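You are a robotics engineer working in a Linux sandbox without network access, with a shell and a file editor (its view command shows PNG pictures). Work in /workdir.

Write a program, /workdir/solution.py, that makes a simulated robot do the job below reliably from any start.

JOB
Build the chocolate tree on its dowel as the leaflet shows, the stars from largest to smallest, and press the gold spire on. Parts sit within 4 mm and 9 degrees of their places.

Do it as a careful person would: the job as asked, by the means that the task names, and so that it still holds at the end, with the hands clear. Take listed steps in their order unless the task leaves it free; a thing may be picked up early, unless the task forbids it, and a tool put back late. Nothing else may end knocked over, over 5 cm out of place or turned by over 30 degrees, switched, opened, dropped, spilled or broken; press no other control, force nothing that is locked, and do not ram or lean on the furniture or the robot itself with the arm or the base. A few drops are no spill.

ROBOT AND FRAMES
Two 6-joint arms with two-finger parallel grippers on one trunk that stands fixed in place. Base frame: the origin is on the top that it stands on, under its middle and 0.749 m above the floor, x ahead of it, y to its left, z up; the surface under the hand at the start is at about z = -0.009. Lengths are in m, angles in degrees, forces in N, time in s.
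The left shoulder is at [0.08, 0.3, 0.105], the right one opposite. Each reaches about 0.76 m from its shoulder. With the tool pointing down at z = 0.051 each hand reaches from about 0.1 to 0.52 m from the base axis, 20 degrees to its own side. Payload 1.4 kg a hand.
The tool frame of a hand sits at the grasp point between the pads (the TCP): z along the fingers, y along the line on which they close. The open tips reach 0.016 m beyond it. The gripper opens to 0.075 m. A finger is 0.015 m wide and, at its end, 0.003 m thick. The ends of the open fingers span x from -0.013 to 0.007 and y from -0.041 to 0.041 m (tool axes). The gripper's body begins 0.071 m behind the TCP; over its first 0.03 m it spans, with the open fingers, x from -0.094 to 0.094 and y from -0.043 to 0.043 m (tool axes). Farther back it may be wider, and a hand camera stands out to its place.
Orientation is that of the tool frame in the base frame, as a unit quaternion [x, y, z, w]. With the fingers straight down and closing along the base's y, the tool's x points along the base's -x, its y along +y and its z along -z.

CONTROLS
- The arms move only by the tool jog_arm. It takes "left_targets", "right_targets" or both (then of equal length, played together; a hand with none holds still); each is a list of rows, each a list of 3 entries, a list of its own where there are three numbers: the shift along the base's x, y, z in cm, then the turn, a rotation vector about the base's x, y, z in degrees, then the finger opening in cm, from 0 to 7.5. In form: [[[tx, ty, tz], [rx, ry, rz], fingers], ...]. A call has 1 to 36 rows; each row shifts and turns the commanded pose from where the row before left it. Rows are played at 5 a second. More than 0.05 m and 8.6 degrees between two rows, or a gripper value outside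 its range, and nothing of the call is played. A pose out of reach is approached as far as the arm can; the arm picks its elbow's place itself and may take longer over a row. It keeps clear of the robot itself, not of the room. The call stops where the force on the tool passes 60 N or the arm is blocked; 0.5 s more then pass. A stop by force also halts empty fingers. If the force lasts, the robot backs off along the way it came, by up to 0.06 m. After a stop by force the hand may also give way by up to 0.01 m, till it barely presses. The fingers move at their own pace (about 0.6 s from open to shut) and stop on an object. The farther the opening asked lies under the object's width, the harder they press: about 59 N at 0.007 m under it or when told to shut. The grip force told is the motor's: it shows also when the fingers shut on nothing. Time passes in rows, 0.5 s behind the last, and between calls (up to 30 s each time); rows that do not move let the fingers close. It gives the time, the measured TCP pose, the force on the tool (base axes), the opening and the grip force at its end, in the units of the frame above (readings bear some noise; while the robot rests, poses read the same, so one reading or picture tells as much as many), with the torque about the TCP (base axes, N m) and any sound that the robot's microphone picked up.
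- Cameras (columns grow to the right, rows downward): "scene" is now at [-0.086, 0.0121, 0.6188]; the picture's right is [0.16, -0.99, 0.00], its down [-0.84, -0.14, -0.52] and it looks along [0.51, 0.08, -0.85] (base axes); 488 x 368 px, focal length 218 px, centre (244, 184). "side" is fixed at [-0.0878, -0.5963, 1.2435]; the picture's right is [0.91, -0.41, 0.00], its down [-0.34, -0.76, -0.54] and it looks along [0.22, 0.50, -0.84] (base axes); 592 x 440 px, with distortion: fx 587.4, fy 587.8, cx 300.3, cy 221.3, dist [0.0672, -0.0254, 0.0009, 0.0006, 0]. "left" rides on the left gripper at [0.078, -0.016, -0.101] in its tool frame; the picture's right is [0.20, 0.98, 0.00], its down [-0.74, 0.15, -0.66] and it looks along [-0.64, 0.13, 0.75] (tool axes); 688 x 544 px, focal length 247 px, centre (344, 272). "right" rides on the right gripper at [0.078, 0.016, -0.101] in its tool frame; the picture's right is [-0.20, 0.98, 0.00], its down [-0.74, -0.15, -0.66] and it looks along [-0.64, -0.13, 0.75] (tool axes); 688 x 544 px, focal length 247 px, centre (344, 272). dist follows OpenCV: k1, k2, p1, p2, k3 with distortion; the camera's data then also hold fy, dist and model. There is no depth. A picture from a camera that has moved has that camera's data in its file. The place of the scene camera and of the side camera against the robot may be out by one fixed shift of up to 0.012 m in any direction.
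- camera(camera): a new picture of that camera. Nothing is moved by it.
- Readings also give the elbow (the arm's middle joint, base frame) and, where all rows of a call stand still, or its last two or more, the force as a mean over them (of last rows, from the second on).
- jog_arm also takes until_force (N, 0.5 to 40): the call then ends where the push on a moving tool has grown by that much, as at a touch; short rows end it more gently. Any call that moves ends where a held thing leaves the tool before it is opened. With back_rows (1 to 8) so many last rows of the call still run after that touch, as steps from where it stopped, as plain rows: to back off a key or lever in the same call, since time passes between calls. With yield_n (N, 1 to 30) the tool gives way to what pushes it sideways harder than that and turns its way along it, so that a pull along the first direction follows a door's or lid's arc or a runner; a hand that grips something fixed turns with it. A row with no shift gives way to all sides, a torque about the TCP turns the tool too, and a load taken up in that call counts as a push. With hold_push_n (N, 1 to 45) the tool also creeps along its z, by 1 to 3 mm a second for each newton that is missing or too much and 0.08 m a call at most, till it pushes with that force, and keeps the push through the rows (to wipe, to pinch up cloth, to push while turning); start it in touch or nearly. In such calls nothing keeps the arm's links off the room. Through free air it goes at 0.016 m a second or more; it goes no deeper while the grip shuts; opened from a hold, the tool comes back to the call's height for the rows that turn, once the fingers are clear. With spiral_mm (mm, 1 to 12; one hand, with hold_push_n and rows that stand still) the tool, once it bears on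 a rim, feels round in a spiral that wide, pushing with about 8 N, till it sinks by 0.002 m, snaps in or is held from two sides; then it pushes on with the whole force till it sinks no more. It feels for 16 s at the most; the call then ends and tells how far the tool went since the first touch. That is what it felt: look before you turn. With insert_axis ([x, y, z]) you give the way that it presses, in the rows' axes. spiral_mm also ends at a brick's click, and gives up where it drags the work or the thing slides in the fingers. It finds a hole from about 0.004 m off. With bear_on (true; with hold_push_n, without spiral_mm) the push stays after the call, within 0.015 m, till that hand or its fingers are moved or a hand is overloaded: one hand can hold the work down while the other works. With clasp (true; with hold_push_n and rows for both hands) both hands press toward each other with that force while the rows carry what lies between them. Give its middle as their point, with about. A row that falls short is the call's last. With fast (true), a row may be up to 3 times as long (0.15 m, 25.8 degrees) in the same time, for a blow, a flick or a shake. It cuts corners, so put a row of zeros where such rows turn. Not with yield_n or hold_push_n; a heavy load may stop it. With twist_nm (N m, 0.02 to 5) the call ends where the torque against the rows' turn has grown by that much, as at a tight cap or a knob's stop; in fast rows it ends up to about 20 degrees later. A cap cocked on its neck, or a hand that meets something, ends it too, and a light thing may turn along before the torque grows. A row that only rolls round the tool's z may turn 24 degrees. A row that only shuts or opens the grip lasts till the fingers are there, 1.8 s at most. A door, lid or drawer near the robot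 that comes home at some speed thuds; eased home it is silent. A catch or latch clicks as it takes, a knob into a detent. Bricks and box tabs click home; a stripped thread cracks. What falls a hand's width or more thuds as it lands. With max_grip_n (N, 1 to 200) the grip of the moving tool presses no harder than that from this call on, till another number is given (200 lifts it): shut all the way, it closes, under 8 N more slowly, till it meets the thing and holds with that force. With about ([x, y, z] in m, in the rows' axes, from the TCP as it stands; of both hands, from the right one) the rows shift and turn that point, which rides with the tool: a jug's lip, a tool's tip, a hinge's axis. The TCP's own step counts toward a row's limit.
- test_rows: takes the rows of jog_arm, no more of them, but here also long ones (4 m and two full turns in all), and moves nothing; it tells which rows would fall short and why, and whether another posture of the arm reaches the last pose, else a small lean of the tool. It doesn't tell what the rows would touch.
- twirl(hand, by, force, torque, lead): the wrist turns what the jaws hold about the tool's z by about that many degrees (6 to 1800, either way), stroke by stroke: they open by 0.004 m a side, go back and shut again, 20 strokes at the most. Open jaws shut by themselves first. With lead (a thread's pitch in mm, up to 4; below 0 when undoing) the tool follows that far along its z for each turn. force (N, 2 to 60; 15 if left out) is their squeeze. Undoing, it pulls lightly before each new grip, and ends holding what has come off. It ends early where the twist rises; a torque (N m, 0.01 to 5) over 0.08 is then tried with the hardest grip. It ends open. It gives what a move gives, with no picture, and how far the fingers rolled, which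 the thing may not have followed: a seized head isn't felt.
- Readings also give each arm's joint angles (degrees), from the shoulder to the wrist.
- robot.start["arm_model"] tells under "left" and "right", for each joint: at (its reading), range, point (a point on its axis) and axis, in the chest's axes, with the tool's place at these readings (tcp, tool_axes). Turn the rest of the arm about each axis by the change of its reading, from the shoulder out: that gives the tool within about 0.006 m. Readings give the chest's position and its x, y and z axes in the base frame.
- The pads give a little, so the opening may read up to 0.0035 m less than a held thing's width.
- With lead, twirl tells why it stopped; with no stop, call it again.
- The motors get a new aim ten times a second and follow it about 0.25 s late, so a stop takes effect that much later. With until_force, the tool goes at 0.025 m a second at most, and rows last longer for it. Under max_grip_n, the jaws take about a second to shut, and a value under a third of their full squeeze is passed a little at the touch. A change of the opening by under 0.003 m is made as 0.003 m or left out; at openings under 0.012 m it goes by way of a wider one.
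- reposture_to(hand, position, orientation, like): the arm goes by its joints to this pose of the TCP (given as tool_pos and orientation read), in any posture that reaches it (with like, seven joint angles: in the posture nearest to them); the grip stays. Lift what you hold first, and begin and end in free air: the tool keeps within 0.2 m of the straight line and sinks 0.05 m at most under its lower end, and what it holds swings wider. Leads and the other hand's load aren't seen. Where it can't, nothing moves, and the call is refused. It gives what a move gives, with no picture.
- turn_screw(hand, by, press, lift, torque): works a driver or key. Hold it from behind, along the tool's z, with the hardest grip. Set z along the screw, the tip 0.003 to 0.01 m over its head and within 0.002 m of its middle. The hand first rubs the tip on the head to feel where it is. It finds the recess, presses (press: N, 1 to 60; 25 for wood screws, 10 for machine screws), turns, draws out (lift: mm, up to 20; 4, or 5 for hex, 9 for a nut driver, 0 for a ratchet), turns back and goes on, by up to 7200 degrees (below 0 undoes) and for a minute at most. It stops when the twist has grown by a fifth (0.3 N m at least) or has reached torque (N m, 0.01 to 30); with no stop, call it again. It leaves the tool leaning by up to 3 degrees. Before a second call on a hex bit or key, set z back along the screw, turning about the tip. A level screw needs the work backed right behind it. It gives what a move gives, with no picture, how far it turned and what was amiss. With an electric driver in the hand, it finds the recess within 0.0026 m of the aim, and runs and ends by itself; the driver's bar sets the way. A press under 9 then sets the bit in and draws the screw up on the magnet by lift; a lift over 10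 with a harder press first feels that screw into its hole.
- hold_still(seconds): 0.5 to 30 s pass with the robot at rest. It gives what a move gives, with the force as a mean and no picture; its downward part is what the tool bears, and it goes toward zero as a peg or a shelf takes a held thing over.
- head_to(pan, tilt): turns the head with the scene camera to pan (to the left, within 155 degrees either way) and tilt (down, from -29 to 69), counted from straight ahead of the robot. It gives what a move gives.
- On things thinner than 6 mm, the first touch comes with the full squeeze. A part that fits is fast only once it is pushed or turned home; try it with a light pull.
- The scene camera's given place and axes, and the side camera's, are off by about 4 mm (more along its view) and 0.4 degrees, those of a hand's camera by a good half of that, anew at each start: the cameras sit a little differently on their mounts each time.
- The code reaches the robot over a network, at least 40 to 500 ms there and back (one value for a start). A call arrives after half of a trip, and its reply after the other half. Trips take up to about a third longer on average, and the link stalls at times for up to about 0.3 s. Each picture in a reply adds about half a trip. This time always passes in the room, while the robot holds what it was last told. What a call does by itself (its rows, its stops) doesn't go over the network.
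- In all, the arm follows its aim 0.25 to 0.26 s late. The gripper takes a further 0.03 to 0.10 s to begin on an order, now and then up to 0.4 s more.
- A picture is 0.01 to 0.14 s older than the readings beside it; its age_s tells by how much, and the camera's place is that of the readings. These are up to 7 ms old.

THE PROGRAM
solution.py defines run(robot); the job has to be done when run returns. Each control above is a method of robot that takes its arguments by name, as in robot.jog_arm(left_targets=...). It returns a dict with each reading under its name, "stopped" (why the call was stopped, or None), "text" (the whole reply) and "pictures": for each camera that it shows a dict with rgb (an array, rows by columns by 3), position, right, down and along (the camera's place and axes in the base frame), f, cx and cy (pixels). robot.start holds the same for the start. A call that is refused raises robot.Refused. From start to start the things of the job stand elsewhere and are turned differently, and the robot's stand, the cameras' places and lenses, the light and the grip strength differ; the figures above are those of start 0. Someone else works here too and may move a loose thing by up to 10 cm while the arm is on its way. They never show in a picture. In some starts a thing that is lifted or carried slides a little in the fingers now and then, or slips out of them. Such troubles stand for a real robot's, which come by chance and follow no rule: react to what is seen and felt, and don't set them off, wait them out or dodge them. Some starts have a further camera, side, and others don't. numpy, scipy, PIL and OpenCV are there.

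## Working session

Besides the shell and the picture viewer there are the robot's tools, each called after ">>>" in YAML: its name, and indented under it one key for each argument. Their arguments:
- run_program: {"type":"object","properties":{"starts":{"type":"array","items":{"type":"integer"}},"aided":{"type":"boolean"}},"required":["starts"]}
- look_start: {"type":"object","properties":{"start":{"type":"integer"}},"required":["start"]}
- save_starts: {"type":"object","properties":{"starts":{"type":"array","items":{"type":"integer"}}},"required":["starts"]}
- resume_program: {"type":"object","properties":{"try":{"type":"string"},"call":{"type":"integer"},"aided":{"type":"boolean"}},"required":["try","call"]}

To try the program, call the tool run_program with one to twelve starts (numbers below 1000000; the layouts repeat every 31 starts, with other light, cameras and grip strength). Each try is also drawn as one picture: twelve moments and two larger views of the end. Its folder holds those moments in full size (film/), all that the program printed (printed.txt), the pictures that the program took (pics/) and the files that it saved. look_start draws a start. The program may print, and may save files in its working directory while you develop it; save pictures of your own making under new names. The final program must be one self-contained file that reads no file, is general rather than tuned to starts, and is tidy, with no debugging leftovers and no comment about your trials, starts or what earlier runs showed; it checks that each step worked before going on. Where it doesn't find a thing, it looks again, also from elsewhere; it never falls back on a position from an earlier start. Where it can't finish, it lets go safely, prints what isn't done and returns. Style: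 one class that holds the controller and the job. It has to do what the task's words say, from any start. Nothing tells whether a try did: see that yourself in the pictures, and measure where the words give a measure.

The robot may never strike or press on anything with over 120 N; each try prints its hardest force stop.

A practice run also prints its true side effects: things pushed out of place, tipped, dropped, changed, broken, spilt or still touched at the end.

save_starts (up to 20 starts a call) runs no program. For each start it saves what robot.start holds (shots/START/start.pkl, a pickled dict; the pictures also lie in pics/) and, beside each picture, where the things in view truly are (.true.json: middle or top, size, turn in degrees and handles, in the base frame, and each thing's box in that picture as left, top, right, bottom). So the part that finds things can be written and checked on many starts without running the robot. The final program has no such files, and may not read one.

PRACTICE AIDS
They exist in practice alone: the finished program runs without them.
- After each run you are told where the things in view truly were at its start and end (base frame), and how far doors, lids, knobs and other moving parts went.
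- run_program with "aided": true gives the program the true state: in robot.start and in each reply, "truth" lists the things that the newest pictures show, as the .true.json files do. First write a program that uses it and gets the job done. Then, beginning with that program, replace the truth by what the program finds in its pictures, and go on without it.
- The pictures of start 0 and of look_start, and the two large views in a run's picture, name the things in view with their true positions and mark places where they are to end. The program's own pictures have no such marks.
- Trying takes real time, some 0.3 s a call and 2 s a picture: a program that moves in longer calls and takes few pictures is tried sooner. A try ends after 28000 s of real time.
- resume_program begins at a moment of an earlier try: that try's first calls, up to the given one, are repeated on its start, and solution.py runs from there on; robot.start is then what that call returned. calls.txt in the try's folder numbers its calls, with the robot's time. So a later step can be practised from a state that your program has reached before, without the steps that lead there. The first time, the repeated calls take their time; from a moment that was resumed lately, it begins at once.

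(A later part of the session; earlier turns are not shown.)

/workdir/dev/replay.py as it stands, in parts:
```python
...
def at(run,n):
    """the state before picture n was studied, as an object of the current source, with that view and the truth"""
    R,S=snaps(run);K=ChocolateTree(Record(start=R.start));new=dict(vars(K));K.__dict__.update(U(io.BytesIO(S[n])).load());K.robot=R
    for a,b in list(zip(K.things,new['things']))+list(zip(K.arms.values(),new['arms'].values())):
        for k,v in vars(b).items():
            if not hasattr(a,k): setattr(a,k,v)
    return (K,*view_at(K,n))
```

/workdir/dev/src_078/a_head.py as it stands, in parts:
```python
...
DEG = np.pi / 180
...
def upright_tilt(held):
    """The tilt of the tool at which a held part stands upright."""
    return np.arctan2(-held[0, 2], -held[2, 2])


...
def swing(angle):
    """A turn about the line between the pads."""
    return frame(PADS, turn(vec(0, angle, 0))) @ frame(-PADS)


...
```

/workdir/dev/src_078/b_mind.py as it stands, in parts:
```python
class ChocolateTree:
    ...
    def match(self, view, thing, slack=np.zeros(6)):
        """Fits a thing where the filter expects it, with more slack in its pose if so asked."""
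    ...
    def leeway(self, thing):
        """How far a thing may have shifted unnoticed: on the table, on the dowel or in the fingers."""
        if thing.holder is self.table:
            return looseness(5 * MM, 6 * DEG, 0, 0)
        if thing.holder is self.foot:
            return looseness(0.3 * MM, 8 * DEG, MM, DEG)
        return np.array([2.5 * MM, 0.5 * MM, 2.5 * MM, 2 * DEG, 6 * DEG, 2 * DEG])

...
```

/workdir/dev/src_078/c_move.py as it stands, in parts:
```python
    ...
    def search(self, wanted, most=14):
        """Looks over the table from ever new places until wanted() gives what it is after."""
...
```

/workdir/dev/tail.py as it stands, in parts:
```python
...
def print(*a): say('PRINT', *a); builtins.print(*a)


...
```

```bash
cd /workdir && cat src/b_mind.py; cat dev/replay.py dev/common.py
```

```text
class ChocolateTree:
    """The controller and the job."""

    CELL = 2 * MM
    GRID = vec(*np.meshgrid(np.arange(-0.06, 0.78, CELL), np.arange(-0.75, 0.75, CELL), indexing="ij"), 0)

    def __init__(self, robot):
        self.robot = robot
        self.rng = np.random.default_rng(1)
        self.state, self.cov = np.zeros(0), np.zeros((0, 0))
        self.table = self.unknowns([7 * MM], -4 * MM)
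        self.head_shift = self.unknowns([5 * MM] * 3)
        self.head_mount = self.unknowns([3 * MM, 3 * MM, 5 * MM] + [0.4 * DEG] * 3)
        self.head_drift = self.unknowns([0.5 * MM] * 3 + [0.06 * DEG] * 3)
        self.arms = {name: self.new_arm(name, side) for name, side in (("left", 1), ("right", -1))}
        self.foot, self.leaflet = self.new_thing("foot"), self.new_thing("leaflet")
        self.parts = [self.new_thing(name) for name in ORDER]
        self.things = [self.foot, self.leaflet] + self.parts
        self.stack, self.stray, self.snapped, self.head = [], None, False, None
        self.firmness, self.fallen = FIRM, set()
        self.stand = [box((-58, 58), (-58, 58), (-20, 50)),
                      convex([vec(x + dx, y, z) for x, z in ((0, 0), (-0.14, 0.45))
                              for dx in (-0.025, 0.025) for y in (-0.025, 0.025)])]
        self.plates = [box((18, front), (y - 103, y + 103), (-20, top))
                       for y in (-300, 300) for front, top in ((102, 16), (62, 70))]
        self.spots = self.GRID[::10, ::10].reshape(-1, 3)
        self.interest = prospect(self.spots)
        self.territory = [vec(x, y, 0) for x in (0.0, 0.45) for y in (-0.33, 0.33)]
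        self.note(robot.start)

    # ------------------------------------------------------------ the filter

    def unknowns(self, sigmas, means=0.0):
        """Adds values to the filter; gives their slots."""
        slots = slice(len(self.state), len(self.state) + len(sigmas))
        self.state = np.r_[self.state, np.zeros(len(sigmas)) + means]
        self.cov = np.pad(self.cov, (0, len(sigmas)))
        self.cov[slots, slots] = np.diag(np.square(sigmas))
        return Record(at=slots, sigmas=np.array(sigmas))

    def new_arm(self, name, side):
        start = self.robot.start
        read = frame(start[name + "_tool_pos"], Rotation.from_quat(start[name + "_orientation"]).as_matrix())
        q = arm_joints(side, read)
        return Record(
            name=name, side=side, q=q, aim=q, slack=np.zeros(6), opening=MAX_GAP, views=[], snags=[],
            load=None, stopped=False, camera=inverse(read) @ picture_pose(start["pictures"][name]),
            base=self.unknowns([6 * MM, 5 * MM, 4 * MM, 0.3 * DEG, 0.4 * DEG, 0], [8 * MM, 0, 0, 0, -0.8 * DEG, 0]),
            zero=self.unknowns(np.array([1, 0.8, 1.2, 2, 2.5, 3]) * DEG, np.array([0, 0, 0, 1, 0, 0]) * DEG),
            sag=self.unknowns(np.array([0, 0.04, 0.08, 0.2, 0.3, 0.05]) * DEG,
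                              np.array([0, 0.04, 0.03, 0.3, -0.4, 0]) * DEG),
            play=self.unknowns(np.full(6, 0.025 * DEG), np.array([0.13, 0.02, 0, 0, 0.04, 0.05]) * DEG),
            drift=self.unknowns(np.array([0.06, 0.05, 0.06, 0.12, 0.12, 0.12]) * DEG),
            mount=self.unknowns([2.8 * MM] * 3 + [0.3 * DEG] * 3))

    def new_thing(self, name):
        """Its holder is None until it is found, then the table, an arm or the foot."""
        return Record(name=name, shape=SHAPES[name], error=self.unknowns(np.zeros(6)), holder=None,
                      rest=np.eye(4), misses=0, sightings=0, droops=0)

    def fade(self, values, kept):
        """Lets passing errors be drawn anew, but for a share that is kept."""
        self.state[values.at] *= kept
        self.cov[values.at] *= kept
        self.cov[:, values.at] *= kept
        self.cov[values.at, values.at] += np.diag(values.sigmas ** 2 * (1 - kept ** 2))

    def loosen(self, thing, sigmas):
        self.cov[thing.error.at, thing.error.at] += np.diag(np.square(sigmas))

    def assign(self, thing, holder, rest, sigmas):
        """Starts a thing afresh at a pose in its holder's frame."""
        thing.holder, thing.rest, thing.misses = holder, rest, 0
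        self.fade(thing.error, 0)
        self.loosen(thing, sigmas)

    def linearise(self, pose_of):
        """A pose that depends on the state, and how its own step changes with the state."""
        poses = pose_of(self.state + np.vstack([0 * self.state, 1e-6 * np.eye(len(self.state))]))
        return poses[0], to_step(inverse(poses[0]) @ poses[1:]).T / 1e-6

    def absorb(self, slopes, info, pull, floor):
        """The Kalman update for a measured step, given in information form."""
        cross = self.cov @ slopes.T
        gain = cross @ np.linalg.inv(np.eye(6) + info @ (slopes @ cross + floor))
        self.state += gain @ pull
        self.cov -= gain @ info @ cross.T
        self.cov = (self.cov + self.cov.T) / 2

    # ------------------------------------------------------------ where things truly are

    def mounting(self, arm, state):
        return frame(arm_base(arm.side)) @ to_pose(state[..., arm.base.at]) @ frame(-arm_base(arm.side))

    def joint_errors(self, arm, q, state):
        return (state[..., arm.zero.at] + state[..., arm.sag.at] * weight_torques(arm.side, q)
                - state[..., arm.play.at] * arm.slack + state[..., arm.drift.at])

    def tool(self, arm, state=None, q=None):
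        """The true pose of a tool, now or at other joint readings."""
        state, q = self.state if state is None else state, arm.q if q is None else q
        return self.mounting(arm, state) @ arm_chain(arm.side, q + self.joint_errors(arm, q, state))[2]

    def solve(self, arm, tool):
        """The joint readings at which a tool truly has a pose."""
        q = arm_joints(arm.side, inverse(self.mounting(arm, self.state)) @ tool)
        return q - self.joint_errors(arm, q - self.state[arm.zero.at], self.state)

    def level(self):
        return self.state[self.table.at][0]

    def held_pose(self, thing, state=None):
        """The pose of a thing in its holder's frame."""
        error = (self.state if state is None else state)[..., thing.error.at]
        return frame(thing.rest[:3, 3] + error[..., :3], turn(error[..., 3:]) @ thing.rest[:3, :3])

    def pose(self, thing, state=None):
        state = self.state if state is None else state
        if thing.holder is self.table:
            carrier = frame(state[..., self.table.at] * UP)
        elif thing.holder is self.foot:
            carrier = self.pose(self.foot, state)
        else:
            carrier = self.tool(thing.holder, state)
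        return carrier @ self.held_pose(thing, state)

    def eye(self, view, state):
        if view.arm is None:
            error = state[..., self.head_mount.at] + state[..., self.head_drift.at]
            return frame(state[..., self.head_shift.at]) @ view.pose @ to_pose(error)
        return self.tool(view.arm, state) @ view.arm.camera @ to_pose(state[..., view.arm.mount.at])

    def known(self):
        return [thing for thing in self.things if thing.holder is not None]

    def loose(self):
        return [part for part in self.parts if part.holder is self.table]

    def link_balls(self, arm, q):
        """Balls that fill an arm from its base to its wrist, and their radii."""
        points = arm_chain(arm.side, q + self.state[arm.zero.at])[0]
        stations = np.r_[0, np.linspace(1, 2, 7), np.linspace(2, 3, 7)[1:], 3.5, 4]
        blend = np.maximum(0, 1 - abs(stations[:, None] - np.arange(6)))
        radii = np.array([52, 48, 42, 42, 42, 42, 48, 52, 50, 42, 40, 40, 42, 45, 42, 40]) * MM
        return apply(self.mounting(arm, self.state), blend @ points), radii

    # ------------------------------------------------------------ seeing

    def note(self, reply):
        self.reply = reply
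        self.snapped |= "heard: snap" in reply["text"]
        for name, arm in self.arms.items():
            axes = Rotation.from_quat(reply[name + "_orientation"]).as_matrix()
            self.follow(arm, frame(reply[name + "_tool_pos"], axes))
            arm.gap = reply[name + "_finger_gap"]

    def follow(self, arm, read):
        q = arm_joints(arm.side, read)
        way = norm(q - arm.q)
        if way > 0.3 * DEG:
            self.fade(arm.drift, 0.9 * np.exp(-way / (30 * DEG)))
        arm.slack = np.clip(arm.slack + (q - arm.q) / (0.2 * DEG), -1, 1)
        arm.q = q

    def view_of(self, picture, arm):
        pose = picture_pose(picture)
        if arm:
            self.follow(arm, pose @ inverse(arm.camera))
        else:
            self.fade(self.head_drift, 0)
        raw = picture["rgb"].astype(np.float32)
        image = cv2.GaussianBlur(raw, (0, 0), 0.7)
        view = Record(arm=arm, pose=pose, image=image, focal=picture["f"], size=np.array(raw.shape[1::-1]),
                      centre=np.array([picture["cx"], picture["cy"]]) - 0.5, fits={},
                      fine_field=edge_field(image, 5), field=edge_field(cv2.GaussianBlur(raw, (0, 0), 1.2), 7))
        if arm:
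            uv = np.stack(np.meshgrid(*[np.arange(2, n, 4) for n in view.size]), -1)
            rays = vec(*np.moveaxis((uv - view.centre) / view.focal, -1, 0), 1).reshape(-1, 3)
            camera = arm.camera @ to_pose(self.state[arm.mount.at])
            hand = screened(self.hand(arm).pieces, apply(camera, rays), camera[:3, 3], 2 * MM)
            view.field *= cv2.resize(1 - hand.reshape(uv.shape[:2]).astype(np.float32), view.size)[..., None]
        view.wide_field = cv2.GaussianBlur(view.field, (0, 0), 1.5)
        return view

    @staticmethod
    def hand(arm):
        return gripper(round(arm.gap / MM * 5) / 5)

    def occlusion(self, view, state, but=None):
        """A test for points in the camera's frame: does the robot or a known thing hide them?"""
        eye = self.eye(view, state)
        solids = [(t.shape.pieces, self.pose(t, state)) for t in self.known() if t is not but]
        solids += [(self.hand(arm).pieces, self.tool(arm, state)) for arm in self.arms.values()]
        solids = [(pieces, inverse(pose) @ eye) for pieces, pose in solids + [(self.stand + self.plates, np.eye(4))]]
        centres, radii = map(np.concatenate, zip(*[self.link_balls(a, a.q) for a in self.arms.values()]))

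        def hidden(points):
            hit = passes_within(apply(eye, points), eye[:3, 3], centres, radii).any(1)
            for pieces, local in solids:
                grow = min(2 * norm(local[:3, 3]) / view.focal, 5 * MM)
                hit |= screened(pieces, apply(local, points), local[:3, 3], grow)
            return hit

        return hidden

    def match(self, view, thing, slack=np.zeros(6)):
        """Fits a thing where the filter expects it, with more slack in its pose if so asked."""
        pose, slopes = self.linearise(lambda x: inverse(self.eye(view, x)) @ self.pose(thing, x))
        own = slopes[:, thing.error.at] * slack
        spread = slopes @ self.cov @ slopes.T + own @ own.T
        hidden = self.occlusion(view, self.state, thing)
        outline = trace(view, thing.shape, pose, hidden)
        if len(outline.uv) < 8:
            return None
        step = sweep(view, outline, pose, spread, self.rng)
        guess = self.state + self.cov @ slopes.T @ np.linalg.solve(spread + 1e-10 * np.eye(6), step)
        fit = fit_outline(view, thing.shape, pose, spread, step, self.occlusion(view, guess, thing))
        if fit:
            fit.slopes, fit.slack, fit.eye = slopes, slack, inverse(pose)[:3, 3]
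            fit.doubt = np.sqrt(((outline.slopes @ spread) * outline.slopes).sum(1).mean()) * pose[2, 3] / view.focal
        return fit

    def accept(self, view, thing, fit):
        self.loosen(thing, fit.slack)
        bent = np.repeat([0.05 * MM + 0.06 * norm(fit.step[:3]), 0.03 * DEG + 0.06 * norm(fit.step[3:])], 3)
        # A hand sees its own load at a shallow angle, and misjudges how far away that is.
        depth = np.r_[fit.eye, 0, 0, 0] * 0.01 * (thing.holder is view.arm)
        self.absorb(fit.slopes, fit.info, fit.pull, np.diag(bent ** 2) + np.outer(depth, depth))
        thing.misses, thing.sightings = 0, thing.sightings + 1
        view.fits[id(thing)] = fit

    def track(self, view, thing):
        """Updates the filter with a thing in a picture, or counts a miss; gives the share that should show."""
        fit = self.match(view, thing)
        if fit is None or fit.doubt > 8 * MM and thing.shape.radius < 25 * MM:
            return 0
        shown = fit.outline.shown
        needed = 0.5 + 2 / len(fit.outline.uv) + min(0.1, 15 * fit.doubt) + 0.1 * (1 - shown)
        good = fit.quality > needed and fit.surprise < 25
        shaky = not good or fit.quality < 0.8 and thing.holder is view.arm
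        if shaky and fit.doubt < 4 * MM and shown > 0.4 and len(fit.outline.uv) > 13:
            loose = self.match(view, thing, self.leeway(thing))
            if loose and loose.quality > max(needed + 0.1, fit.quality + 0.1 * (fit.surprise < 25)):
                fit, good = loose, True
            elif fit.quality < 0.4 and shown > 0.6:
                thing.misses += 1
        if good:
            self.accept(view, thing, fit)
        return shown

    def leeway(self, thing):
        """How far a thing may have shifted unnoticed: on the table, on the dowel or in the fingers."""
        if thing.holder is self.table:
            return looseness(5 * MM, 6 * DEG, 0, 0)
        if thing.holder is self.foot:
            return looseness(0.3 * MM, 8 * DEG, MM, DEG)
        return np.array([2.5 * MM, 0.5 * MM, 2.5 * MM, 2 * DEG, 6 * DEG, 2 * DEG])

    def calibrate_mount(self, view):
        """Fits the open fingers, which tells how the hand camera sits."""
        arm = view.arm
        pose, slopes = self.linearise(lambda x: inverse(arm.camera @ to_pose(x[..., arm.mount.at])))
        shape = solid(self.hand(arm).edges, [])
        spread = slopes @ self.cov @ slopes.T
        field = edge_field(cv2.GaussianBlur(view.image, (0, 0), 1.0), 7)
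        bare = Record(**{**vars(view), "field": field, "wide_field": cv2.GaussianBlur(field, (0, 0), 1.5)})
        fit = fit_outline(view, shape, pose, spread, sweep(bare, trace(view, shape, pose), pose, spread, self.rng))
        if fit and fit.quality > 0.6:
            self.absorb(slopes, fit.info, fit.pull, np.diag([0.4 * MM] * 3 + [0.2 * DEG] * 3) ** 2)

    def study(self, view):
        """Follows every known thing in a picture, those most easily told apart first."""
        eye = self.eye(view, self.state)

        def prominence(thing):
            way = middle(thing.name, self.pose(thing)) - eye[:3, 3]
            return min(thing.shape.radius, 0.05) / norm(way) * (0.3 + abs(way[2]) / norm(way))

        order = sorted(self.known(), key=prominence, reverse=True)
        if not self.calibrated(view.arm):
            order.sort(key=lambda thing: thing is not self.foot)
        for thing in order:
            if thing is not self.leaflet and prominence(thing) * view.focal > 3:
                self.track(view, thing)
        for part in self.loose():
            doubtful = id(part) in view.fits and view.fits[id(part)].quality < 0.8
            if part.misses > min(part.sightings - 1, 1) or doubtful and self.size_lead(view, part) < -1:
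                self.forget(part)
        if any(id(part) in view.fits for part in self.stack):
            self.foot.misses = 0

    def size_lead(self, view, part):
        """How clearly a star fits better at its own size than at the next ones; from 1 on it is plain."""
        if part.name not in STARS:
            return np.inf
        own, slack = part.shape, self.leeway(part)
        fit, rivals = self.match(view, part, slack), []
        for name, (tip, _) in STARS.items():
            if 0 < abs(tip - STARS[part.name][0]) < 10:
                part.shape = SHAPES[name]
                rivals.append(self.match(view, part, slack))
        part.shape = own
        if not (fit and all(rivals)):
            return 0
        return (fit.quality - max(rival.quality for rival in rivals)) * min(len(fit.outline.uv), 100) / 10

    def suspect(self, place, reach):
        """Draws the search to the table round a place."""
        away = norm((self.spots - place)[:, :2])
        self.interest = np.maximum(self.interest, np.exp(-(away / reach) ** 2) / reach)

    def forget(self, part):
        """Gives a part up as lost, to be looked for around its last place first."""
        self.interest = np.maximum(self.interest, prospect(self.spots) * 0.05)
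        place = self.pose(part)[:3, 3]
        self.suspect(place, 0.13)
        if norm((place - self.dowel(0))[:2]) < 20 * MM:
            self.stray = part
        part.holder, part.sightings, part.shape = None, 0, SHAPES[part.name]

    def identify(self, view, place, radius, tint, hidden):
        """The best fitting kind of thing for a patch on the table: its merit, name and pose."""
        light, (glare, red, yellow) = np.median(tint[:, 0]), tint[tint[:, 0].argmax()]
        likely = {name: 0.45 < radius / (notch * MM) < 2.3 for name, (_, notch) in STARS.items()}
        likely.update(trunk=light < -0.1 and 8 * MM < radius < 38 * MM,
                      ring=radius < 28 * MM and glare > -0.25 and red + yellow < 0.6,
                      spire=radius < 36 * MM and np.percentile(tint[:, 2], 80) > 0.4)
        camera = inverse(self.eye(view, self.state)) @ frame(self.level() * UP)
        fallen = {part.name for part in self.parts if part.holder is None} & self.fallen
        trials = []
        for name in filter(likely.get, likely):
            reach = 5 if name == "ring" else 7
            shifts = vec(*np.mgrid[-reach:reach + 1, -reach:reach + 1].reshape(2, -1), 0) * 3 * MM
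            for rest in moved(np.array(postures(name, name in fallen)), place):
                outline = trace(view, SHAPES[name], camera @ rest, spacing=3.0)
                if len(outline.uv) > 5:
                    uv = pixels(view, apply(camera @ rest, outline.place) + (shifts @ camera[:3, :3].T)[:, None])
                    score = agreement(view.field, uv, outline.normals) @ outline.weight / outline.weight.sum()
                    trials.append((score.max(), name, moved(rest, shifts[score.argmax()])))
        best = (0, None, None)
        for score, name, rest in sorted(trials, key=lambda trial: -trial[0])[:6]:
            if score < 0.25:
                break
            ways = np.kron(np.eye(2), rest[:3, :3].T) * looseness(2 * MM, 4 * DEG, MM, 3 * DEG * propped(rest))
            shape, pose, spread = SHAPES[name], camera @ rest, ways @ ways.T
            step = sweep(view, trace(view, shape, pose), pose, spread, self.rng, 600)
            fit = fit_outline(view, shape, pose, spread, step, hidden)
            if fit and fit.outline.shown > 0.6:
                merit = fit.quality - 0.3 * np.average(np.minimum(abs(fit.miss), 1), weights=fit.outline.weight)
                rest = rest @ to_pose(fit.step)
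                merit -= 0.1 * (name in STARS) + 0.05 * propped(rest)
                if merit > best[0]:
                    best = (merit, name, rest if propped(rest) else at_rest(name, rest))
        return best

    def discover(self, view):
        """Looks over the table in a picture for the things that aren't known."""
        eye = self.eye(view, self.state)
        cells = apply(inverse(eye), self.GRID + (self.level() + 8 * MM) * UP)
        uv, far = pixels(view, cells), norm(cells)
        steep = eye[2, 3] / far
        valid = in_picture(view, uv) & (steep > 0.42) & (cells[..., 2] > 0.03) & (far < 4.6 * MM * view.focal)
        hidden = self.occlusion(view, self.state)
        free = valid[::2, ::2].copy()
        free[free] = ~hidden(cells[::2, ::2][free])
        valid &= np.kron(free, np.ones((2, 2), bool))[:len(valid), :valid.shape[1]]
        if valid[::8, ::8].sum() < 20:
            return
        plain = ndimage.minimum_filter(valid, 15) & (far < 1.8 * MM * view.focal) & (steep > 0.55)
        self.interest[plain[::10, ::10].ravel()] *= 0.25
        tint = tint_map(view, uv, valid)
        finds = []
        for (i, j), radius in blobs(tint, valid):
            patch = tint[max(i - 4, 0):i + 5, max(j - 4, 0):j + 5].reshape(-1, 3)
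            if prospect(self.GRID[i, j]) > 0:
                finds.append(self.identify(view, self.GRID[i, j], radius * self.CELL, patch, hidden))
        for merit, name, rest in sorted(finds, key=lambda find: -find[0]):
            part = next((t for t in self.parts if t.name == name and t.holder is None), None)
            if merit < 0.35 or part is None or not self.vacant(name, rest):
                continue
            self.assign(part, self.table, rest, looseness(6 * MM, 8 * DEG * has_yaw(name, rest)))
            self.loosen(part, looseness(0, 0, 2 * MM, 3 * DEG) * propped(rest))
            fit = self.match(view, part)
            unmistakable = [t.name for t in self.parts if t.name in STARS and t.holder is None] == [name]
            if fit and fit.quality > 0.55 and (unmistakable or merit > 0.5 and self.size_lead(view, part) > 0.3):
                self.accept(view, part, fit)
                self.territory.append(rest[:3, 3])
            else:
                part.holder = None
                self.suspect(rest[:3, 3], 0.03)

    def vacant(self, name, rest):
        """Whether no known part or foot lies where a thing would."""
        return all(norm((middle(name, rest) - middle(t.name, self.pose(t)))[:2])
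                   > 0.55 * (SHAPES[name].radius + t.shape.radius)
                   for t in self.known() if t.holder is self.table and t is not self.leaflet)

    def locate(self, view, thing):
        """Searches a whole picture for the foot or the leaflet; if that fails, all stays as it was."""
        eye, old = self.eye(view, self.state), self.held_pose(thing)
        before = self.state.copy(), self.cov.copy(), dict(vars(thing))
        if thing is self.foot:
            places, turns = self.GRID[30:360:3, 100:-100:3].reshape(-1, 3), np.zeros(1)
            sigmas = looseness(6 * MM, 12 * DEG * (len(self.stack) > 1), 0, 0)
        else:
            places, turns = self.GRID[200::5, ::5].reshape(-1, 3), np.arange(-50, 51, 4) * DEG
            sigmas = looseness(6 * MM, 2 * DEG, 0, 0)
        yaws = (heading_of(places - eye[:3, 3]) - np.pi / 2)[:, None] + turns
        rests = frame(places[:, None], turn(yaws[..., None] * UP)).reshape(-1, 4, 4)
        camera = inverse(eye) @ frame(self.level() * UP)
        scores = rank_poses(view, thing.shape, camera @ rests, vec(0, -0.45, 0.6))
        if thing.holder is not None:
            scores -= 0.2 * (norm(rests[:, :3, 3] - old[:3, 3]) > 0.14)
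            rests[:, :3, :3] = old[:3, :3]
        fits = []
        for _ in range(8):
            rest = rests[scores.argmax()]
            scores[norm(rests[:, :3, 3] - rest[:3, 3]) < 20 * MM] = -1
            self.assign(thing, self.table, rest, sigmas)
            fit = self.match(view, thing)
            if fit and fit.outline.shown > 0.3:
                fits.append((fit.quality * (0.7 + 0.3 * fit.outline.shown), rest, fit))
        merit, rest, fit = max(fits, key=lambda f: f[0], default=(0, None, None))
        if merit > (0.62 if thing is self.foot else 0.55):
            thing.rest = rest
            self.accept(view, thing, fit)
        else:
            self.state, self.cov, fields = before
            vars(thing).update(fields)

    def calibrated(self, arm, limit=0.7 * DEG):
        """Whether the direction of a hand camera is known to within a limit."""
        slopes = self.linearise(lambda x: self.eye(Record(arm=arm), x))[1][3:]
        return np.trace(slopes @ self.cov @ slopes.T) < limit ** 2
"""Replays a run with its own source up to a call; gives the live object."""
import sys;sys.path.insert(0,'/workdir/dev')
from common import *
from logs import load
class Stop(BaseException): pass
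class Replay:
    class Refused(Exception): pass
    def __init__(s,run,upto): s.start,s.L,s.F=load(run);s.i=0;s.upto=upto
    def reply(s,n):
        r=dict(s.L[n-1][2]);r['pictures']={c:{**p,'rgb':cv2.imread(s.F[n])[:,:,::-1].copy()} for c,p in r.get('pictures',{}).items()};return r
    def __getattr__(s,name):
        def call(**k):
            if s.i+1>=s.upto or s.i>=len(s.L): raise Stop
            s.i+=1;assert s.L[s.i-1][0]==name,(s.i,name,s.L[s.i-1][0])
            if 'refused' in s.L[s.i-1][2]: raise s.Refused(s.L[s.i-1][2]['refused'])
            return s.reply(s.i)
        return call
def replay(run,upto,hook=None):
    """state just before call number upto, as an object of the CURRENT source"""
    d=sorted(glob.glob('/workdir/runs/%s*'%run))[0];f=f'/tmp/rp_{os.path.basename(d)}_{upto}.pkl';R=Replay(run,upto)
    if not os.path.exists(f) or hook:
        m=types.ModuleType('old');exec(compile(open(d+'/solution.py').read(),d+'/solution.py','exec'),m.__dict__);m.print=lambda *a:0
        J=m.Dev(m.Spy(R))
        if hook: hook(J,m)
        try: J.run()
        except Stop: pass
        pickle.dump({k:v for k,v in vars(J).items() if k!='robot' and not callable(v)},open(f,'wb'))
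    K=ChocolateTree(Record(start=R.start));K.__dict__.update(pickle.load(open(f,'rb')));K.robot=R
    for t in K.things: t.shape=SHAPES[t.name]
    return K
def view_at(K,n):
    r=K.robot.reply(n);c=list(r['pictures'])[0];return K.view_of(r['pictures'][c],K.arms.get(c)),r.get('truth')
import io,functools
class U(pickle.Unpickler):
    def persistent_load(s,n): return SHAPES[n]
@functools.lru_cache(2)
def snaps(run):
    d=sorted(glob.glob('/workdir/runs/%s*'%run))[0];R=Replay(run,10**9)
    if not os.path.exists(d+'/snap.pkl'):
        m=types.ModuleType('old');exec(compile(open(d+'/solution.py').read(),d+'/solution.py','exec'),m.__dict__);m.print=lambda *a:0
        J=m.Dev(m.Spy(R));S={};vo=J.view_of
        class P(pickle.Pickler):
            def persistent_id(s,o): return next((n for n,v in m.SHAPES.items() if v is o),None) if type(o) is Record else None
        def view_of(p,a):
            b=io.BytesIO();P(b).dump({k:v for k,v in vars(J).items() if k not in('robot','reply') and not callable(v)});S[R.i]=b.getvalue();return vo(p,a)
        J.view_of=view_of
        try: J.run()
        except (Stop,Exception): pass
        pickle.dump(S,open(d+'/snap.pkl','wb'))
    return R,pickle.load(open(d+'/snap.pkl','rb'))
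def at(run,n):
    """the state before picture n was studied, as an object of the current source, with that view and the truth"""
    R,S=snaps(run);K=ChocolateTree(Record(start=R.start));new=dict(vars(K));K.__dict__.update(U(io.BytesIO(S[n])).load());K.robot=R
    for a,b in list(zip(K.things,new['things']))+list(zip(K.arms.values(),new['arms'].values())):
        for k,v in vars(b).items():
            if not hasattr(a,k): setattr(a,k,v)
    return (K,*view_at(K,n))
import sys,pickle,json,glob,time,types,os
sys.path[:0]=['/workdir/dev']
import numpy as np,cv2
np.set_printoptions(precision=3,suppress=True,linewidth=200)
def source(): return ''.join(open(f).read() for f in sorted(glob.glob('/workdir/src/*.py')))
open('/tmp/prog.py','w').write(source());sys.path.insert(0,'/tmp')
import prog
from prog import *
from sheet import sheet
def tname(t):
    n=t['name']
    if 'star' in n: return 'star %d'%(1+int(np.argmin([abs(s[0]*2e-3-t['size'][0]) for s in STARS.values()])))
    return n.split()[-1]
def alltruth(st):
    Tt={}
    for f in glob.glob(f'/workdir/shots/{st%31}/pics/*.true.json'):
        for t in json.load(open(f))['things']: Tt[(t['name'],tuple(t['centre']))]=t
    return list(Tt.values())
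def true_rest(t):
    n=tname(t);c=np.array([*t['centre'][:2],0]);y=t['yaw']*DEG
    if n=='leaflet': return frame(c,turn(UP*y))@frame((0,-.0965,0))
    return lying(n,c,y+np.pi*(n=='spire'),n=='spire')
def overlay(J,view,things=None,z=1,box=None):
    im=((np.clip(view.image[:,:,2::-1]/255.,0,1))**.8*255).astype('u1');h,w=im.shape[:2];box=box or (0,0,w,h)
    im=cv2.resize(im[box[1]:box[3],box[0]:box[2]],None,fx=z,fy=z,interpolation=cv2.INTER_CUBIC)
    for t in things or J.known():
        o=trace(view,t.shape,inverse(J.eye(view,J.state))@J.pose(t),J.occlusion(view,J.state,t))
        for u in (o.uv-box[:2]+.5)*z-.5: cv2.circle(im,tuple(int(round(a)) for a in u),1 if z>1.5 else 0,(0,255,0) if id(t) in view.fits else (0,0,255),-1)
    return im[::-1,::-1].copy() if view.arm else im
def errors(J,tr):
    o=[]
    for th in J.known():
        if th.holder is not J.table or th is J.leaflet: continue
        M=J.pose(th);c=middle(th.name,M);C=[t for t in tr if tname(t)==th.name];t=min(C,key=lambda t:norm(c-t['centre']))
        o.append((th.name,(c-t['centre'])*1e3))
    return o
def restored(start,run='007_start8'):
    J=ChocolateTree(Record(start=start));J.state,J.cov,L=pickle.load(open(f'/workdir/dev/{run}.state','rb'))
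    for t,(k,r,s) in zip(J.things,L): t.holder=J.table if k else None;t.rest=r;t.sightings=s
    for a in J.arms.values(): J.fade(a.drift,0)
    return J
def zoom(J,v,th,size=420,pad=10,at=None,r=None):
    C=inverse(J.eye(v,J.state))@J.pose(th);uv=trace(v,th.shape,C).uv
    c=(uv.min(0)+uv.max(0))/2 if at is None else pixels(v,apply(C,np.array([at],float)))[0];r=r or (uv.max(0)-uv.min(0)).max()/2+pad
    z=size/2/r*(-1 if v.arm else 1);A=np.array([[z,0,size/2-z*c[0]],[0,z,size/2-z*c[1]]])
    im=cv2.warpAffine(((np.clip(v.image[:,:,2::-1]/255.,0,1))**.8*255).astype('u1'),A,(size,size),flags=cv2.INTER_CUBIC)
    o=trace(v,th.shape,C,J.occlusion(v,J.state,th),1.5)
    for p,w in zip(o.uv@A[:,:2].T+A[:,2],o.outward): cv2.circle(im,tuple(int(round(a)) for a in p),1,((0,255,0) if w else (255,200,0)) if id(th) in v.fits else (0,0,255),-1)
    return im
```

```bash
cd /workdir && python - <<'E'
import cv2,numpy as np
d='runs/079_start301/pics/'
n2=['361_left','365_left','373_left','377_left','408_left','420_left']
ims=[cv2.resize((255*(cv2.imread(d+k+'.png')[90:290,230:470]/255.)**0.6).astype('u1'),None,fx=2.3,fy=2.3,interpolation=cv2.INTER_CUBIC) for k in n2]
for im,k in zip(ims,n2): cv2.putText(im,k,(5,18),0,0.6,(0,255,255),2)
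cv2.imwrite('v/a.png',np.vstack([np.hstack(ims[i:i+3]) for i in (0,3)]))
E
```

```text
(no output)
```

View /workdir/v/a.png

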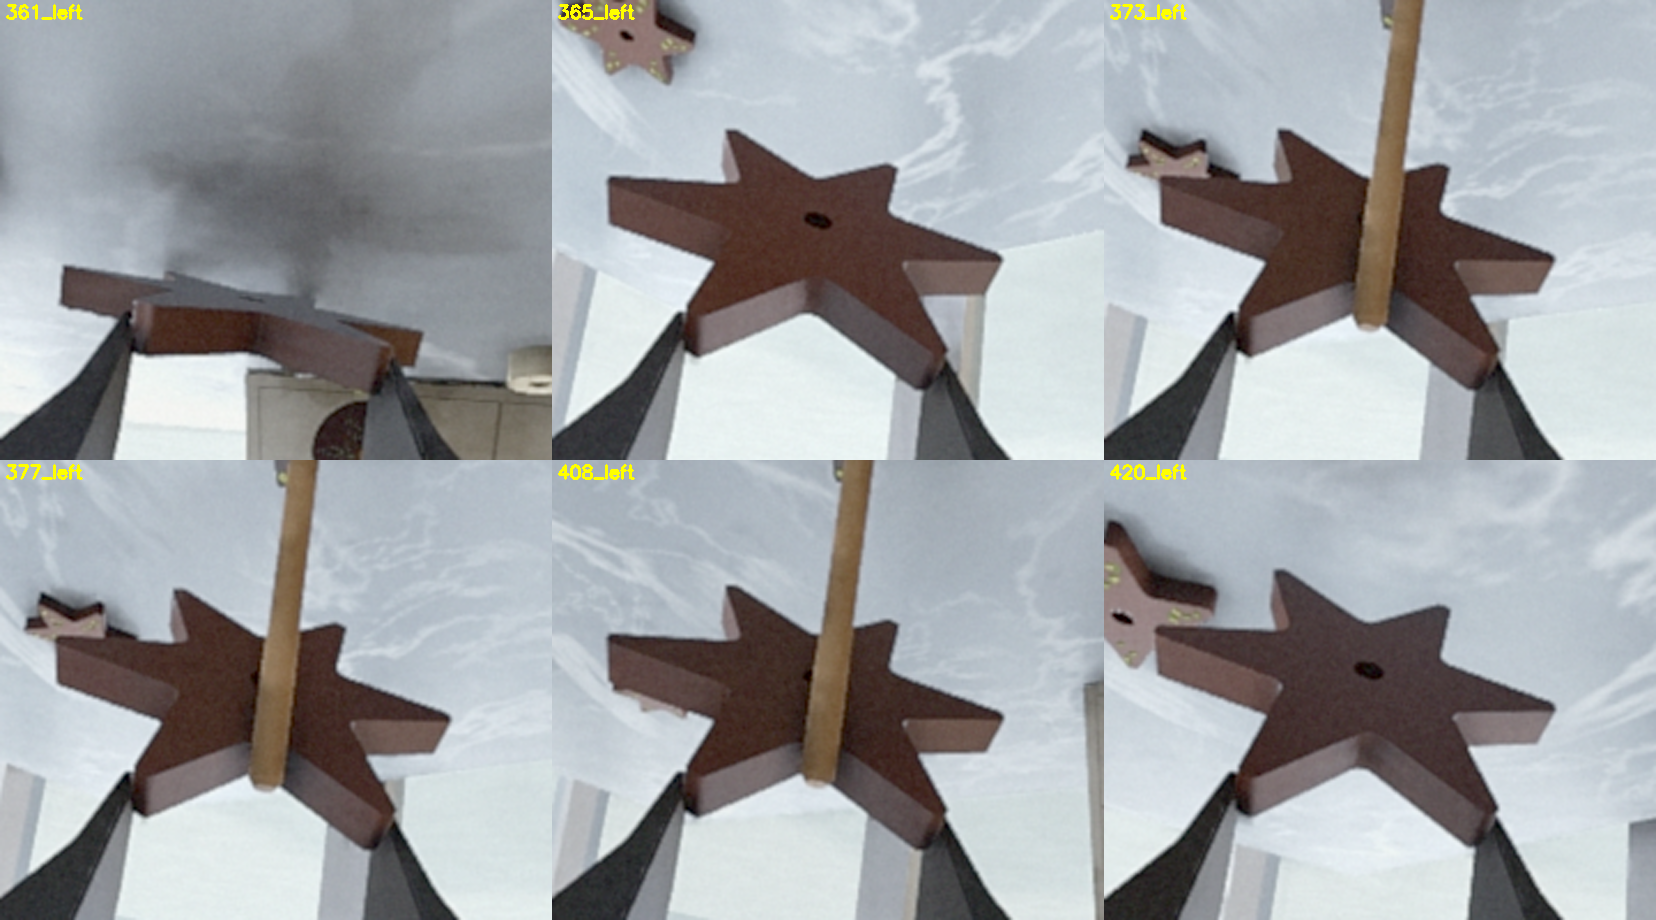

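```bash
cd /workdir && sed -n 420,500p src/a_head.py; nproc; cat > dev/sw.py <<'E'
from replay import *
import re,sys
from multiprocessing import Pool
def one(run):
    d=sorted(glob.glob('/workdir/runs/%s*'%run))[0];out=['== '+run]
    for l in open(d+'/dev.txt'):
        m=re.match(r'  look (\d+) (\w) (<genexpr>|check_load|draw_on|put_down) .*?\| (star \d) (\S+)',l)
        if not m: continue
        n=int(m[1]);K,v,tr=at(run,n);arm=v.arm
        if arm is None or arm.load is None: continue
        s=arm.load;rest=s.rest;q=[];t0=time.time()
        for a in range(0,91,15):
            s.rest=swing(a*DEG)@rest
            f=K.match(v,s,K.leeway(s));q.append('%.2f%s'%(f.quality,'!' if f.surprise>25 else ' ') if f else ' -   ')
        t=re.search(r'tilt(\d+)',l)
        out.append('%4d %-9s %s %-5s tool%3.0f  %s %s %.1fs'%(n,m[3],m[4],m[5],upright_tilt(rest)/DEG,' '.join(q),t[0] if t else '',time.time()-t0))
    return '\n'.join(out)
with Pool(4) as p:
    for o in p.map(one,sys.argv[1:]): print(o)
E
cd dev && python sw.py 080_start301 078_start227 078_start285 078_start283 078_start290
```

```text
    uv = pixels(view, seen)
    along = pixels(view, apply(pose, place + run)) - uv
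    length = norm(along) * (in_picture(view, uv) & (seen[:, 2] > 0.02))
    spacing = max(spacing, length.sum() * spacing / 1000)
    keep = np.flatnonzero(np.diff(np.floor(np.cumsum(length) / spacing), prepend=0) > 0)
    if shape.pieces:
        keep = keep[~screened(shape.pieces, place[keep], eye, -0.25 * MM)]
    total = len(keep)
    if hidden and total:
        keep = keep[~hidden(seen[keep])]
    place, seen = place[keep], seen[keep]
    normals = along[keep, ::-1] * [1, -1] / length[keep, None]
    pull = np.c_[normals, -(normals * seen[:, :2]).sum(1) / seen[:, 2]] * view.focal / seen[:, 2:]
    pull = pull @ pose[:3, :3]
    outward = np.sign((pull * outward[keep]).sum(1))
    weight = np.where(outward == 0, 0.4, np.where(place[:, 2] < 1e-6, 0.6, 1.0))
    return Record(place=place, uv=uv[keep], normals=normals, outward=outward, weight=weight,
                  slopes=np.c_[pull, np.cross(place, pull)], shown=len(keep) / max(total, 1))


def sweep(view, outline, pose, spread, rng, most=8000):
    """The step from a pose, within its spread, that lays an outline best on the picture's edges."""
    values, vectors = np.linalg.eigh(spread)
    root = vectors * np.sqrt(np.maximum(values, 0))
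    _, sizes, ways = np.linalg.svd(outline.slopes @ root / len(outline.uv) ** 0.5, full_matrices=False)
    ways, sizes = ways[sizes > 0.5] @ root.T, sizes[sizes > 0.5]
    if not len(sizes):
        return np.zeros(6)
    some = slice(None, None, len(outline.uv) // 70 + 1)
    weight = outline.weight[some] / outline.weight[some].sum()
    count = int(min(most, np.prod(1 + 4 * sizes)))
    tries = rng.uniform(-3.3, 3.3, (count, len(sizes)))
    tries[0] = 0
    for field, scatter in ((view.wide_field, 2.0), (view.field, 0.8), (view.field, None)):
        uv = pixels(view, apply(pose @ to_pose(tries @ ways), outline.place[some]))
        score = agreement(field, uv, outline.normals[some]) @ weight - 0.006 * (tries ** 2).sum(1)
        best = tries[np.argsort(-score)[:max(4, count // 100)]]
        if scatter:
            near = np.repeat(best, 15, 0)
            tries = np.vstack([best, near + rng.normal(size=near.shape) * np.minimum(scatter / sizes, 0.7)])
    return best[0] @ ways


def fit_outline(view, shape, pose, spread, step, hidden=None):
    """Refines a step from a pose on the edges; gives what they tell of it, and how well they fit."""
    for reach in (3.5, 2.5, 2.0, 1.5):
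        outline = trace(view, shape, pose @ to_pose(step), hidden)
        if len(outline.uv) < 8:
            return None
        way, contrast, brighter = nearest_edges(view, outline.uv, outline.normals, reach)
        found = outline.uv + outline.normals * way[:, None]
        clean = np.clip(agreement(view.fine_field, found[None], outline.normals)[0] / 0.7, 0, 1)
        # Light blooms into the dark. What is left of such errors is shared by all the edges.
        way = way + 0.22 * brighter + 0.1 * outline.outward
        shared = np.c_[0.12 * outline.normals, 0.15 * outline.outward, 0.2 * brighter]
        slopes, target, miss = np.c_[outline.slopes, shared], way + outline.slopes @ step, way
        for scale in (0.8 * reach, 0.5 * reach, 0.4 * reach):
            weight = outline.weight * clean * np.minimum(contrast / 10, 1) / (1 + (miss / scale) ** 2) ** 2
            weighted = slopes.T * weight / 0.5 ** 2
            both, pulls = weighted @ slopes, weighted @ target
            loose = np.linalg.inv(both[6:, 6:] + np.eye(4))
            info = both[:6, :6] - both[:6, 6:] @ loose @ both[6:, :6]
            pull = pulls[:6] - both[:6, 6:] @ loose @ pulls[6:]
            lever = np.linalg.solve(np.eye(6) + info @ spread, pull)
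            step = spread @ lever
            miss = target - slopes @ np.r_[step, loose @ (pulls[6:] - both[6:, :6] @ step)]
    quality = np.average(clean * (contrast > 0) * np.exp(-(miss / 0.9) ** 4), weights=outline.weight ** 1.5)
    return Record(step=step, info=info, pull=pull, surprise=lever @ step, quality=quality + shape.shine,
                  outline=outline, miss=miss, weight=weight)


def rank_poses(view, shape, poses, eye):
    """How well a shape, seen as from an eye in its frame, lies on a picture's edges at many poses."""
    place, run, _ = shape_edges(shape, eye)
    length = np.cumsum(norm(run) * ~screened(shape.pieces, place, eye, -0.25 * MM))
    some = np.searchsorted(length, (np.arange(100) + 0.5) / 100 * length[-1])
    scores = []
    for batch in np.array_split(poses, len(poses) // 4000 + 1):
        uv = pixels(view, apply(batch, place[some]))
        u, v = np.moveaxis(pixels(view, apply(batch, place[some] + run[some])) - uv, -1, 0)
        doubled = np.stack([v * v - u * u, -2 * u * v], -1) / (u * u + v * v + 1e-9)[..., None]
2
== 080_start301
 151 <genexpr> star 1 q0.91 tool 35  0.91  0.31  0.23  0.20  0.19  0.17  0.09  tilt1 0.6s
 157 <genexpr> star 1 q0.83 tool 35  0.82  0.29  0.24  0.22  0.23  0.18  0.20  tilt1 0.9s
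 296 <genexpr> star 2 MISS  tool 35  0.31  0.60  0.72  0.20  0.19  0.18  0.17  tilt28 1.1s
 340 <genexpr> star 2 MISS  tool 45  0.34  0.82  0.82  0.23  0.23  0.20  0.21  tilt26 1.0s
 344 draw_on   star 2 q0.72 tool 45  0.71  0.30  0.21  0.89  0.89  0.88! 0.19  tilt51 1.3s
 350 <genexpr> star 2 MISS  tool 45  0.71  0.22  0.86  0.85  0.86! 0.18  0.18  tilt30 1.2s
 356 draw_on   star 2 q0.76 tool 45  0.76  0.15  0.19  0.88! 0.88  0.88! 0.19  tilt55 0.9s
 371 <genexpr> star 2 q0.72 tool 45  0.72  0.31  0.17  0.87! 0.86  0.40! 0.23  tilt52 1.3s
 384 draw_on   star 2 q0.72 tool 45  0.67  0.20  0.17  0.34! 0.87  0.87  0.31  tilt67 1.4s
 405 <genexpr> star 2 MISS  tool 45  0.67  0.29  0.20  0.83! 0.83  0.83  0.82  tilt62 0.9s
 411 draw_on   star 2 q0.68 tool 45  0.65  0.28  0.15  0.85! 0.85  0.85  0.85  tilt67 0.9s
 427 put_down  star 2 q0.64 tool 45  0.65  0.86  0.86  0.85  0.21  0.19  0.18  tilt21 1.1s
 506 <genexpr> star 2 MISS  tool 24  0.23  0.61  0.63  0.33  0.22  0.20  0.18  tilt27 0.6s
 509 put_down  star 2 MISS  tool 24  0.20  0.28  0.89! 0.89  0.88  0.21  0.15  tilt46 0.6s
 597 <genexpr> star 2 MISS  tool 25  0.25  0.77! 0.65  0.30  0.20  0.15  0.18  tilt27 0.7s
 600 put_down  star 2 MISS  tool 25  0.29  0.43  0.20  0.89  0.89  0.38  0.19  tilt52 0.8s
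== 078_start227
 130 <genexpr> star 1 MISS  tool 40  0.28  0.68  0.87  0.29  0.18  0.18  0.14   1.1s
 164 <genexpr> star 1 MISS  tool 40  0.23  0.85  0.85  0.28  0.22  0.18  0.12   1.1s
 168 draw_on   star 1 MISS  tool 40  0.33  0.22  0.22  0.18  0.18  0.79  0.78!  1.1s
 176 draw_on   star 1 q0.73 tool 40  0.74  0.59  0.29  0.19  0.24  0.20  0.17   1.5s
 181 draw_on   star 1 q0.69 tool 40  0.70  0.59  0.47  0.30  0.18  0.21  0.17   1.1s
 289 <genexpr> star 2 MISS  tool 50  0.25  0.86  0.85  0.41  0.18  0.18  0.17   1.0s
 321 <genexpr> star 2 MISS  tool 35  0.28  0.60  0.67  0.47  0.21  0.18  0.20   1.4s
 324 draw_on   star 2 MISS  tool 35  0.31  0.36  0.25  0.22  0.79! 0.79  0.22   1.1s
 332 draw_on   star 2 q0.79 tool 35  0.79  0.77  0.19  0.21  0.22  0.22  0.17   0.9s
 337 draw_on   star 2 q0.72 tool 35  0.72  0.73  0.61  0.28  0.24  0.24  0.20   1.1s
 435 <genexpr> star 3 q0.92 tool 40  0.92  0.41  0.23  0.20  0.15  0.13  0.15   0.5s
 441 <genexpr> star 3 q0.81 tool 40  0.81  0.65  0.25  0.19  0.18  0.13  0.19   0.5s
 554 <genexpr> star 4 q0.90 tool 35  0.91  0.41  0.27  0.18  0.14  0.13  0.12   0.8s
 560 <genexpr> star 4 q0.85 tool 35  0.84  0.37  0.22  0.19  0.25  0.24  0.18   0.5s
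 677 <genexpr> star 5 q0.85 tool 40  0.83  0.49  0.42  0.18  0.21  0.14  0.11   0.7s
 683 <genexpr> star 5 q0.71 tool 40  0.60  0.60  0.34  0.27  0.21  0.20  0.16   0.6s
 835 <genexpr> star 6 q0.92 tool-26  0.93  0.91  0.31  0.30  0.23  0.29  0.22   0.3s
 840 put_down  star 6 q0.92 tool-26  0.93  0.94  0.35  0.21  0.20  0.21  0.12   0.2s
 872 <genexpr> star 6 q0.82 tool 35  0.85  0.51  0.38  0.25  0.18  0.16  0.19   0.2s
 878 <genexpr> star 6 q0.89 tool 35  0.88  0.52  0.43  0.30  0.17  0.18  0.21   0.2s
== 078_start285
 163 <genexpr> star 1 q0.75 tool 35  0.77  0.42  0.42  0.19  0.13  0.10  0.10   0.9s
 169 <genexpr> star 1 q0.78 tool 35  0.78  0.33! 0.21  0.21  0.23  0.18  0.18   0.8s
 308 <genexpr> star 2 q0.77 tool 34  0.80  0.30  0.23  0.20  0.11  0.12  0.13   1.1s
 314 <genexpr> star 2 q0.75 tool 34  0.76  0.27  0.24  0.21  0.17  0.19  0.19   0.9s
 437 <genexpr> star 3 q0.90 tool 35  0.94  0.35  0.20  0.25  0.20  0.16  0.18   0.8s
 443 <genexpr> star 3 q0.89 tool 35  0.91  0.32  0.16  0.23  0.20  0.18  0.18   0.4s
 574 <genexpr> star 4 q0.87 tool 35  0.86  0.34  0.31  0.21  0.17  0.13  0.13   0.7s
 580 <genexpr> star 4 q0.72 tool 35  0.75  0.44  0.24  0.22  0.22  0.17  0.16   0.8s
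 731 <genexpr> star 5 q0.76 tool 40  0.78  0.77  0.39  0.22  0.19  0.15  0.16   0.9s
 737 <genexpr> star 5 q0.87 tool 40  0.86  0.54  0.38! 0.24  0.23  0.15  0.22   1.1s
 854 <genexpr> star 6 q0.89 tool 35  0.93  0.39  0.38  0.19  0.17  0.17  0.14   0.6s
 860 <genexpr> star 6 q0.74 tool 35  0.75  0.47  0.35  0.23  0.24  0.21  0.18   0.4s
== 078_start283
 163 <genexpr> star 1 MISS  tool 30  0.26  0.72  0.73  0.22  0.25  0.20  0.18   1.2s
 214 <genexpr> star 1 MISS  tool 30  0.32  0.63  0.58  0.26  0.18  0.20  0.21   1.0s
 265 <genexpr> star 1 q0.88 tool 35  0.89  0.30  0.24  0.29  0.22  0.19  0.16   1.1s
 271 <genexpr> star 1 q0.77 tool 35  0.79  0.33  0.26  0.21  0.19  0.20  0.22   0.6s
 414 <genexpr> star 2 q0.78 tool 35  0.77  0.32  0.21  0.23  0.19  0.20  0.15   0.7s
 420 <genexpr> star 2 q0.81 tool 35  0.79  0.32  0.26  0.21  0.25  0.22  0.21   0.8s
 605 <genexpr> star 3 q0.88 tool 45  0.88  0.64  0.28  0.23  0.22  0.23  0.18   0.9s
 611 <genexpr> star 3 q0.74 tool 45  0.71  0.68  0.25  0.20  0.22  0.24  0.22   0.9s
 748 <genexpr> star 4 q0.83 tool 35  0.82  0.30  0.34! 0.23  0.21  0.20  0.17   0.6s
 754 <genexpr> star 4 q0.81 tool 35  0.82  0.36  0.36  0.27  0.27  0.22  0.21   0.5s
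 875 <genexpr> star 5 q0.83 tool 35  0.83  0.85  0.35  0.18  0.15  0.11  0.13   0.5s
 881 <genexpr> star 5 q0.88 tool 35  0.90  0.52  0.26  0.21  0.14  0.20  0.17   0.6s
1007 <genexpr> star 6 q0.89 tool 30  0.90  0.88  0.25  0.33  0.19  0.13  0.14   0.5s
1013 <genexpr> star 6 q0.83 tool 30  0.80  0.63  0.41! 0.26  0.23  0.21  0.25   0.5s
== 078_start290
 150 <genexpr> star 1 q0.88 tool 35  0.88  0.37  0.28  0.23  0.19  0.17  0.16   0.6s
 156 <genexpr> star 1 q0.80 tool 35  0.82  0.25  0.30  0.28  0.21  0.21  0.25   0.8s
 300 <genexpr> star 2 q0.79 tool 35  0.81  0.34  0.23  0.18  0.12  0.12  0.14   0.9s
 306 <genexpr> star 2 q0.87 tool 35  0.86  0.32  0.19  0.16  0.20  0.19  0.15   0.7s
 469 <genexpr> star 3 q0.93 tool 35  0.93  0.29  0.29  0.19  0.15  0.20  0.15   0.8s
 475 <genexpr> star 3 q0.93 tool 35  0.92  0.35  0.26  0.18  0.18  0.15  0.18   0.7s
 590 <genexpr> star 4 q0.88 tool 20  0.91  0.89  0.29  0.30  0.15  0.18  0.22   0.5s
 596 <genexpr> star 4 q0.86 tool 20  0.86  0.84  0.26  0.23  0.13  0.21  0.19   0.3s
 710 <genexpr> star 5 MISS  tool 35  0.71  0.56  0.48  0.27  0.22  0.16  0.15   0.4s
 753 <genexpr> star 5 MISS  tool 39  0.52  0.66  0.37  0.25  0.21  0.19  0.16   0.2s
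 756 draw_on   star 5 q0.79 tool 39  0.87  0.43  0.50  0.24  0.22  0.17  0.17   0.2s
 762 <genexpr> star 5 q0.93 tool 39  0.94  0.57  0.32  0.29  0.19  0.21  0.20   0.2s
 887 <genexpr> star 6 q0.92 tool 20  0.94  0.96  0.45  0.29  0.23  0.17  0.17   0.2s
 894 <genexpr> star 6 q0.95 tool 20  0.94  0.94  0.38  0.25  0.20  0.20  0.20   0.1s
```

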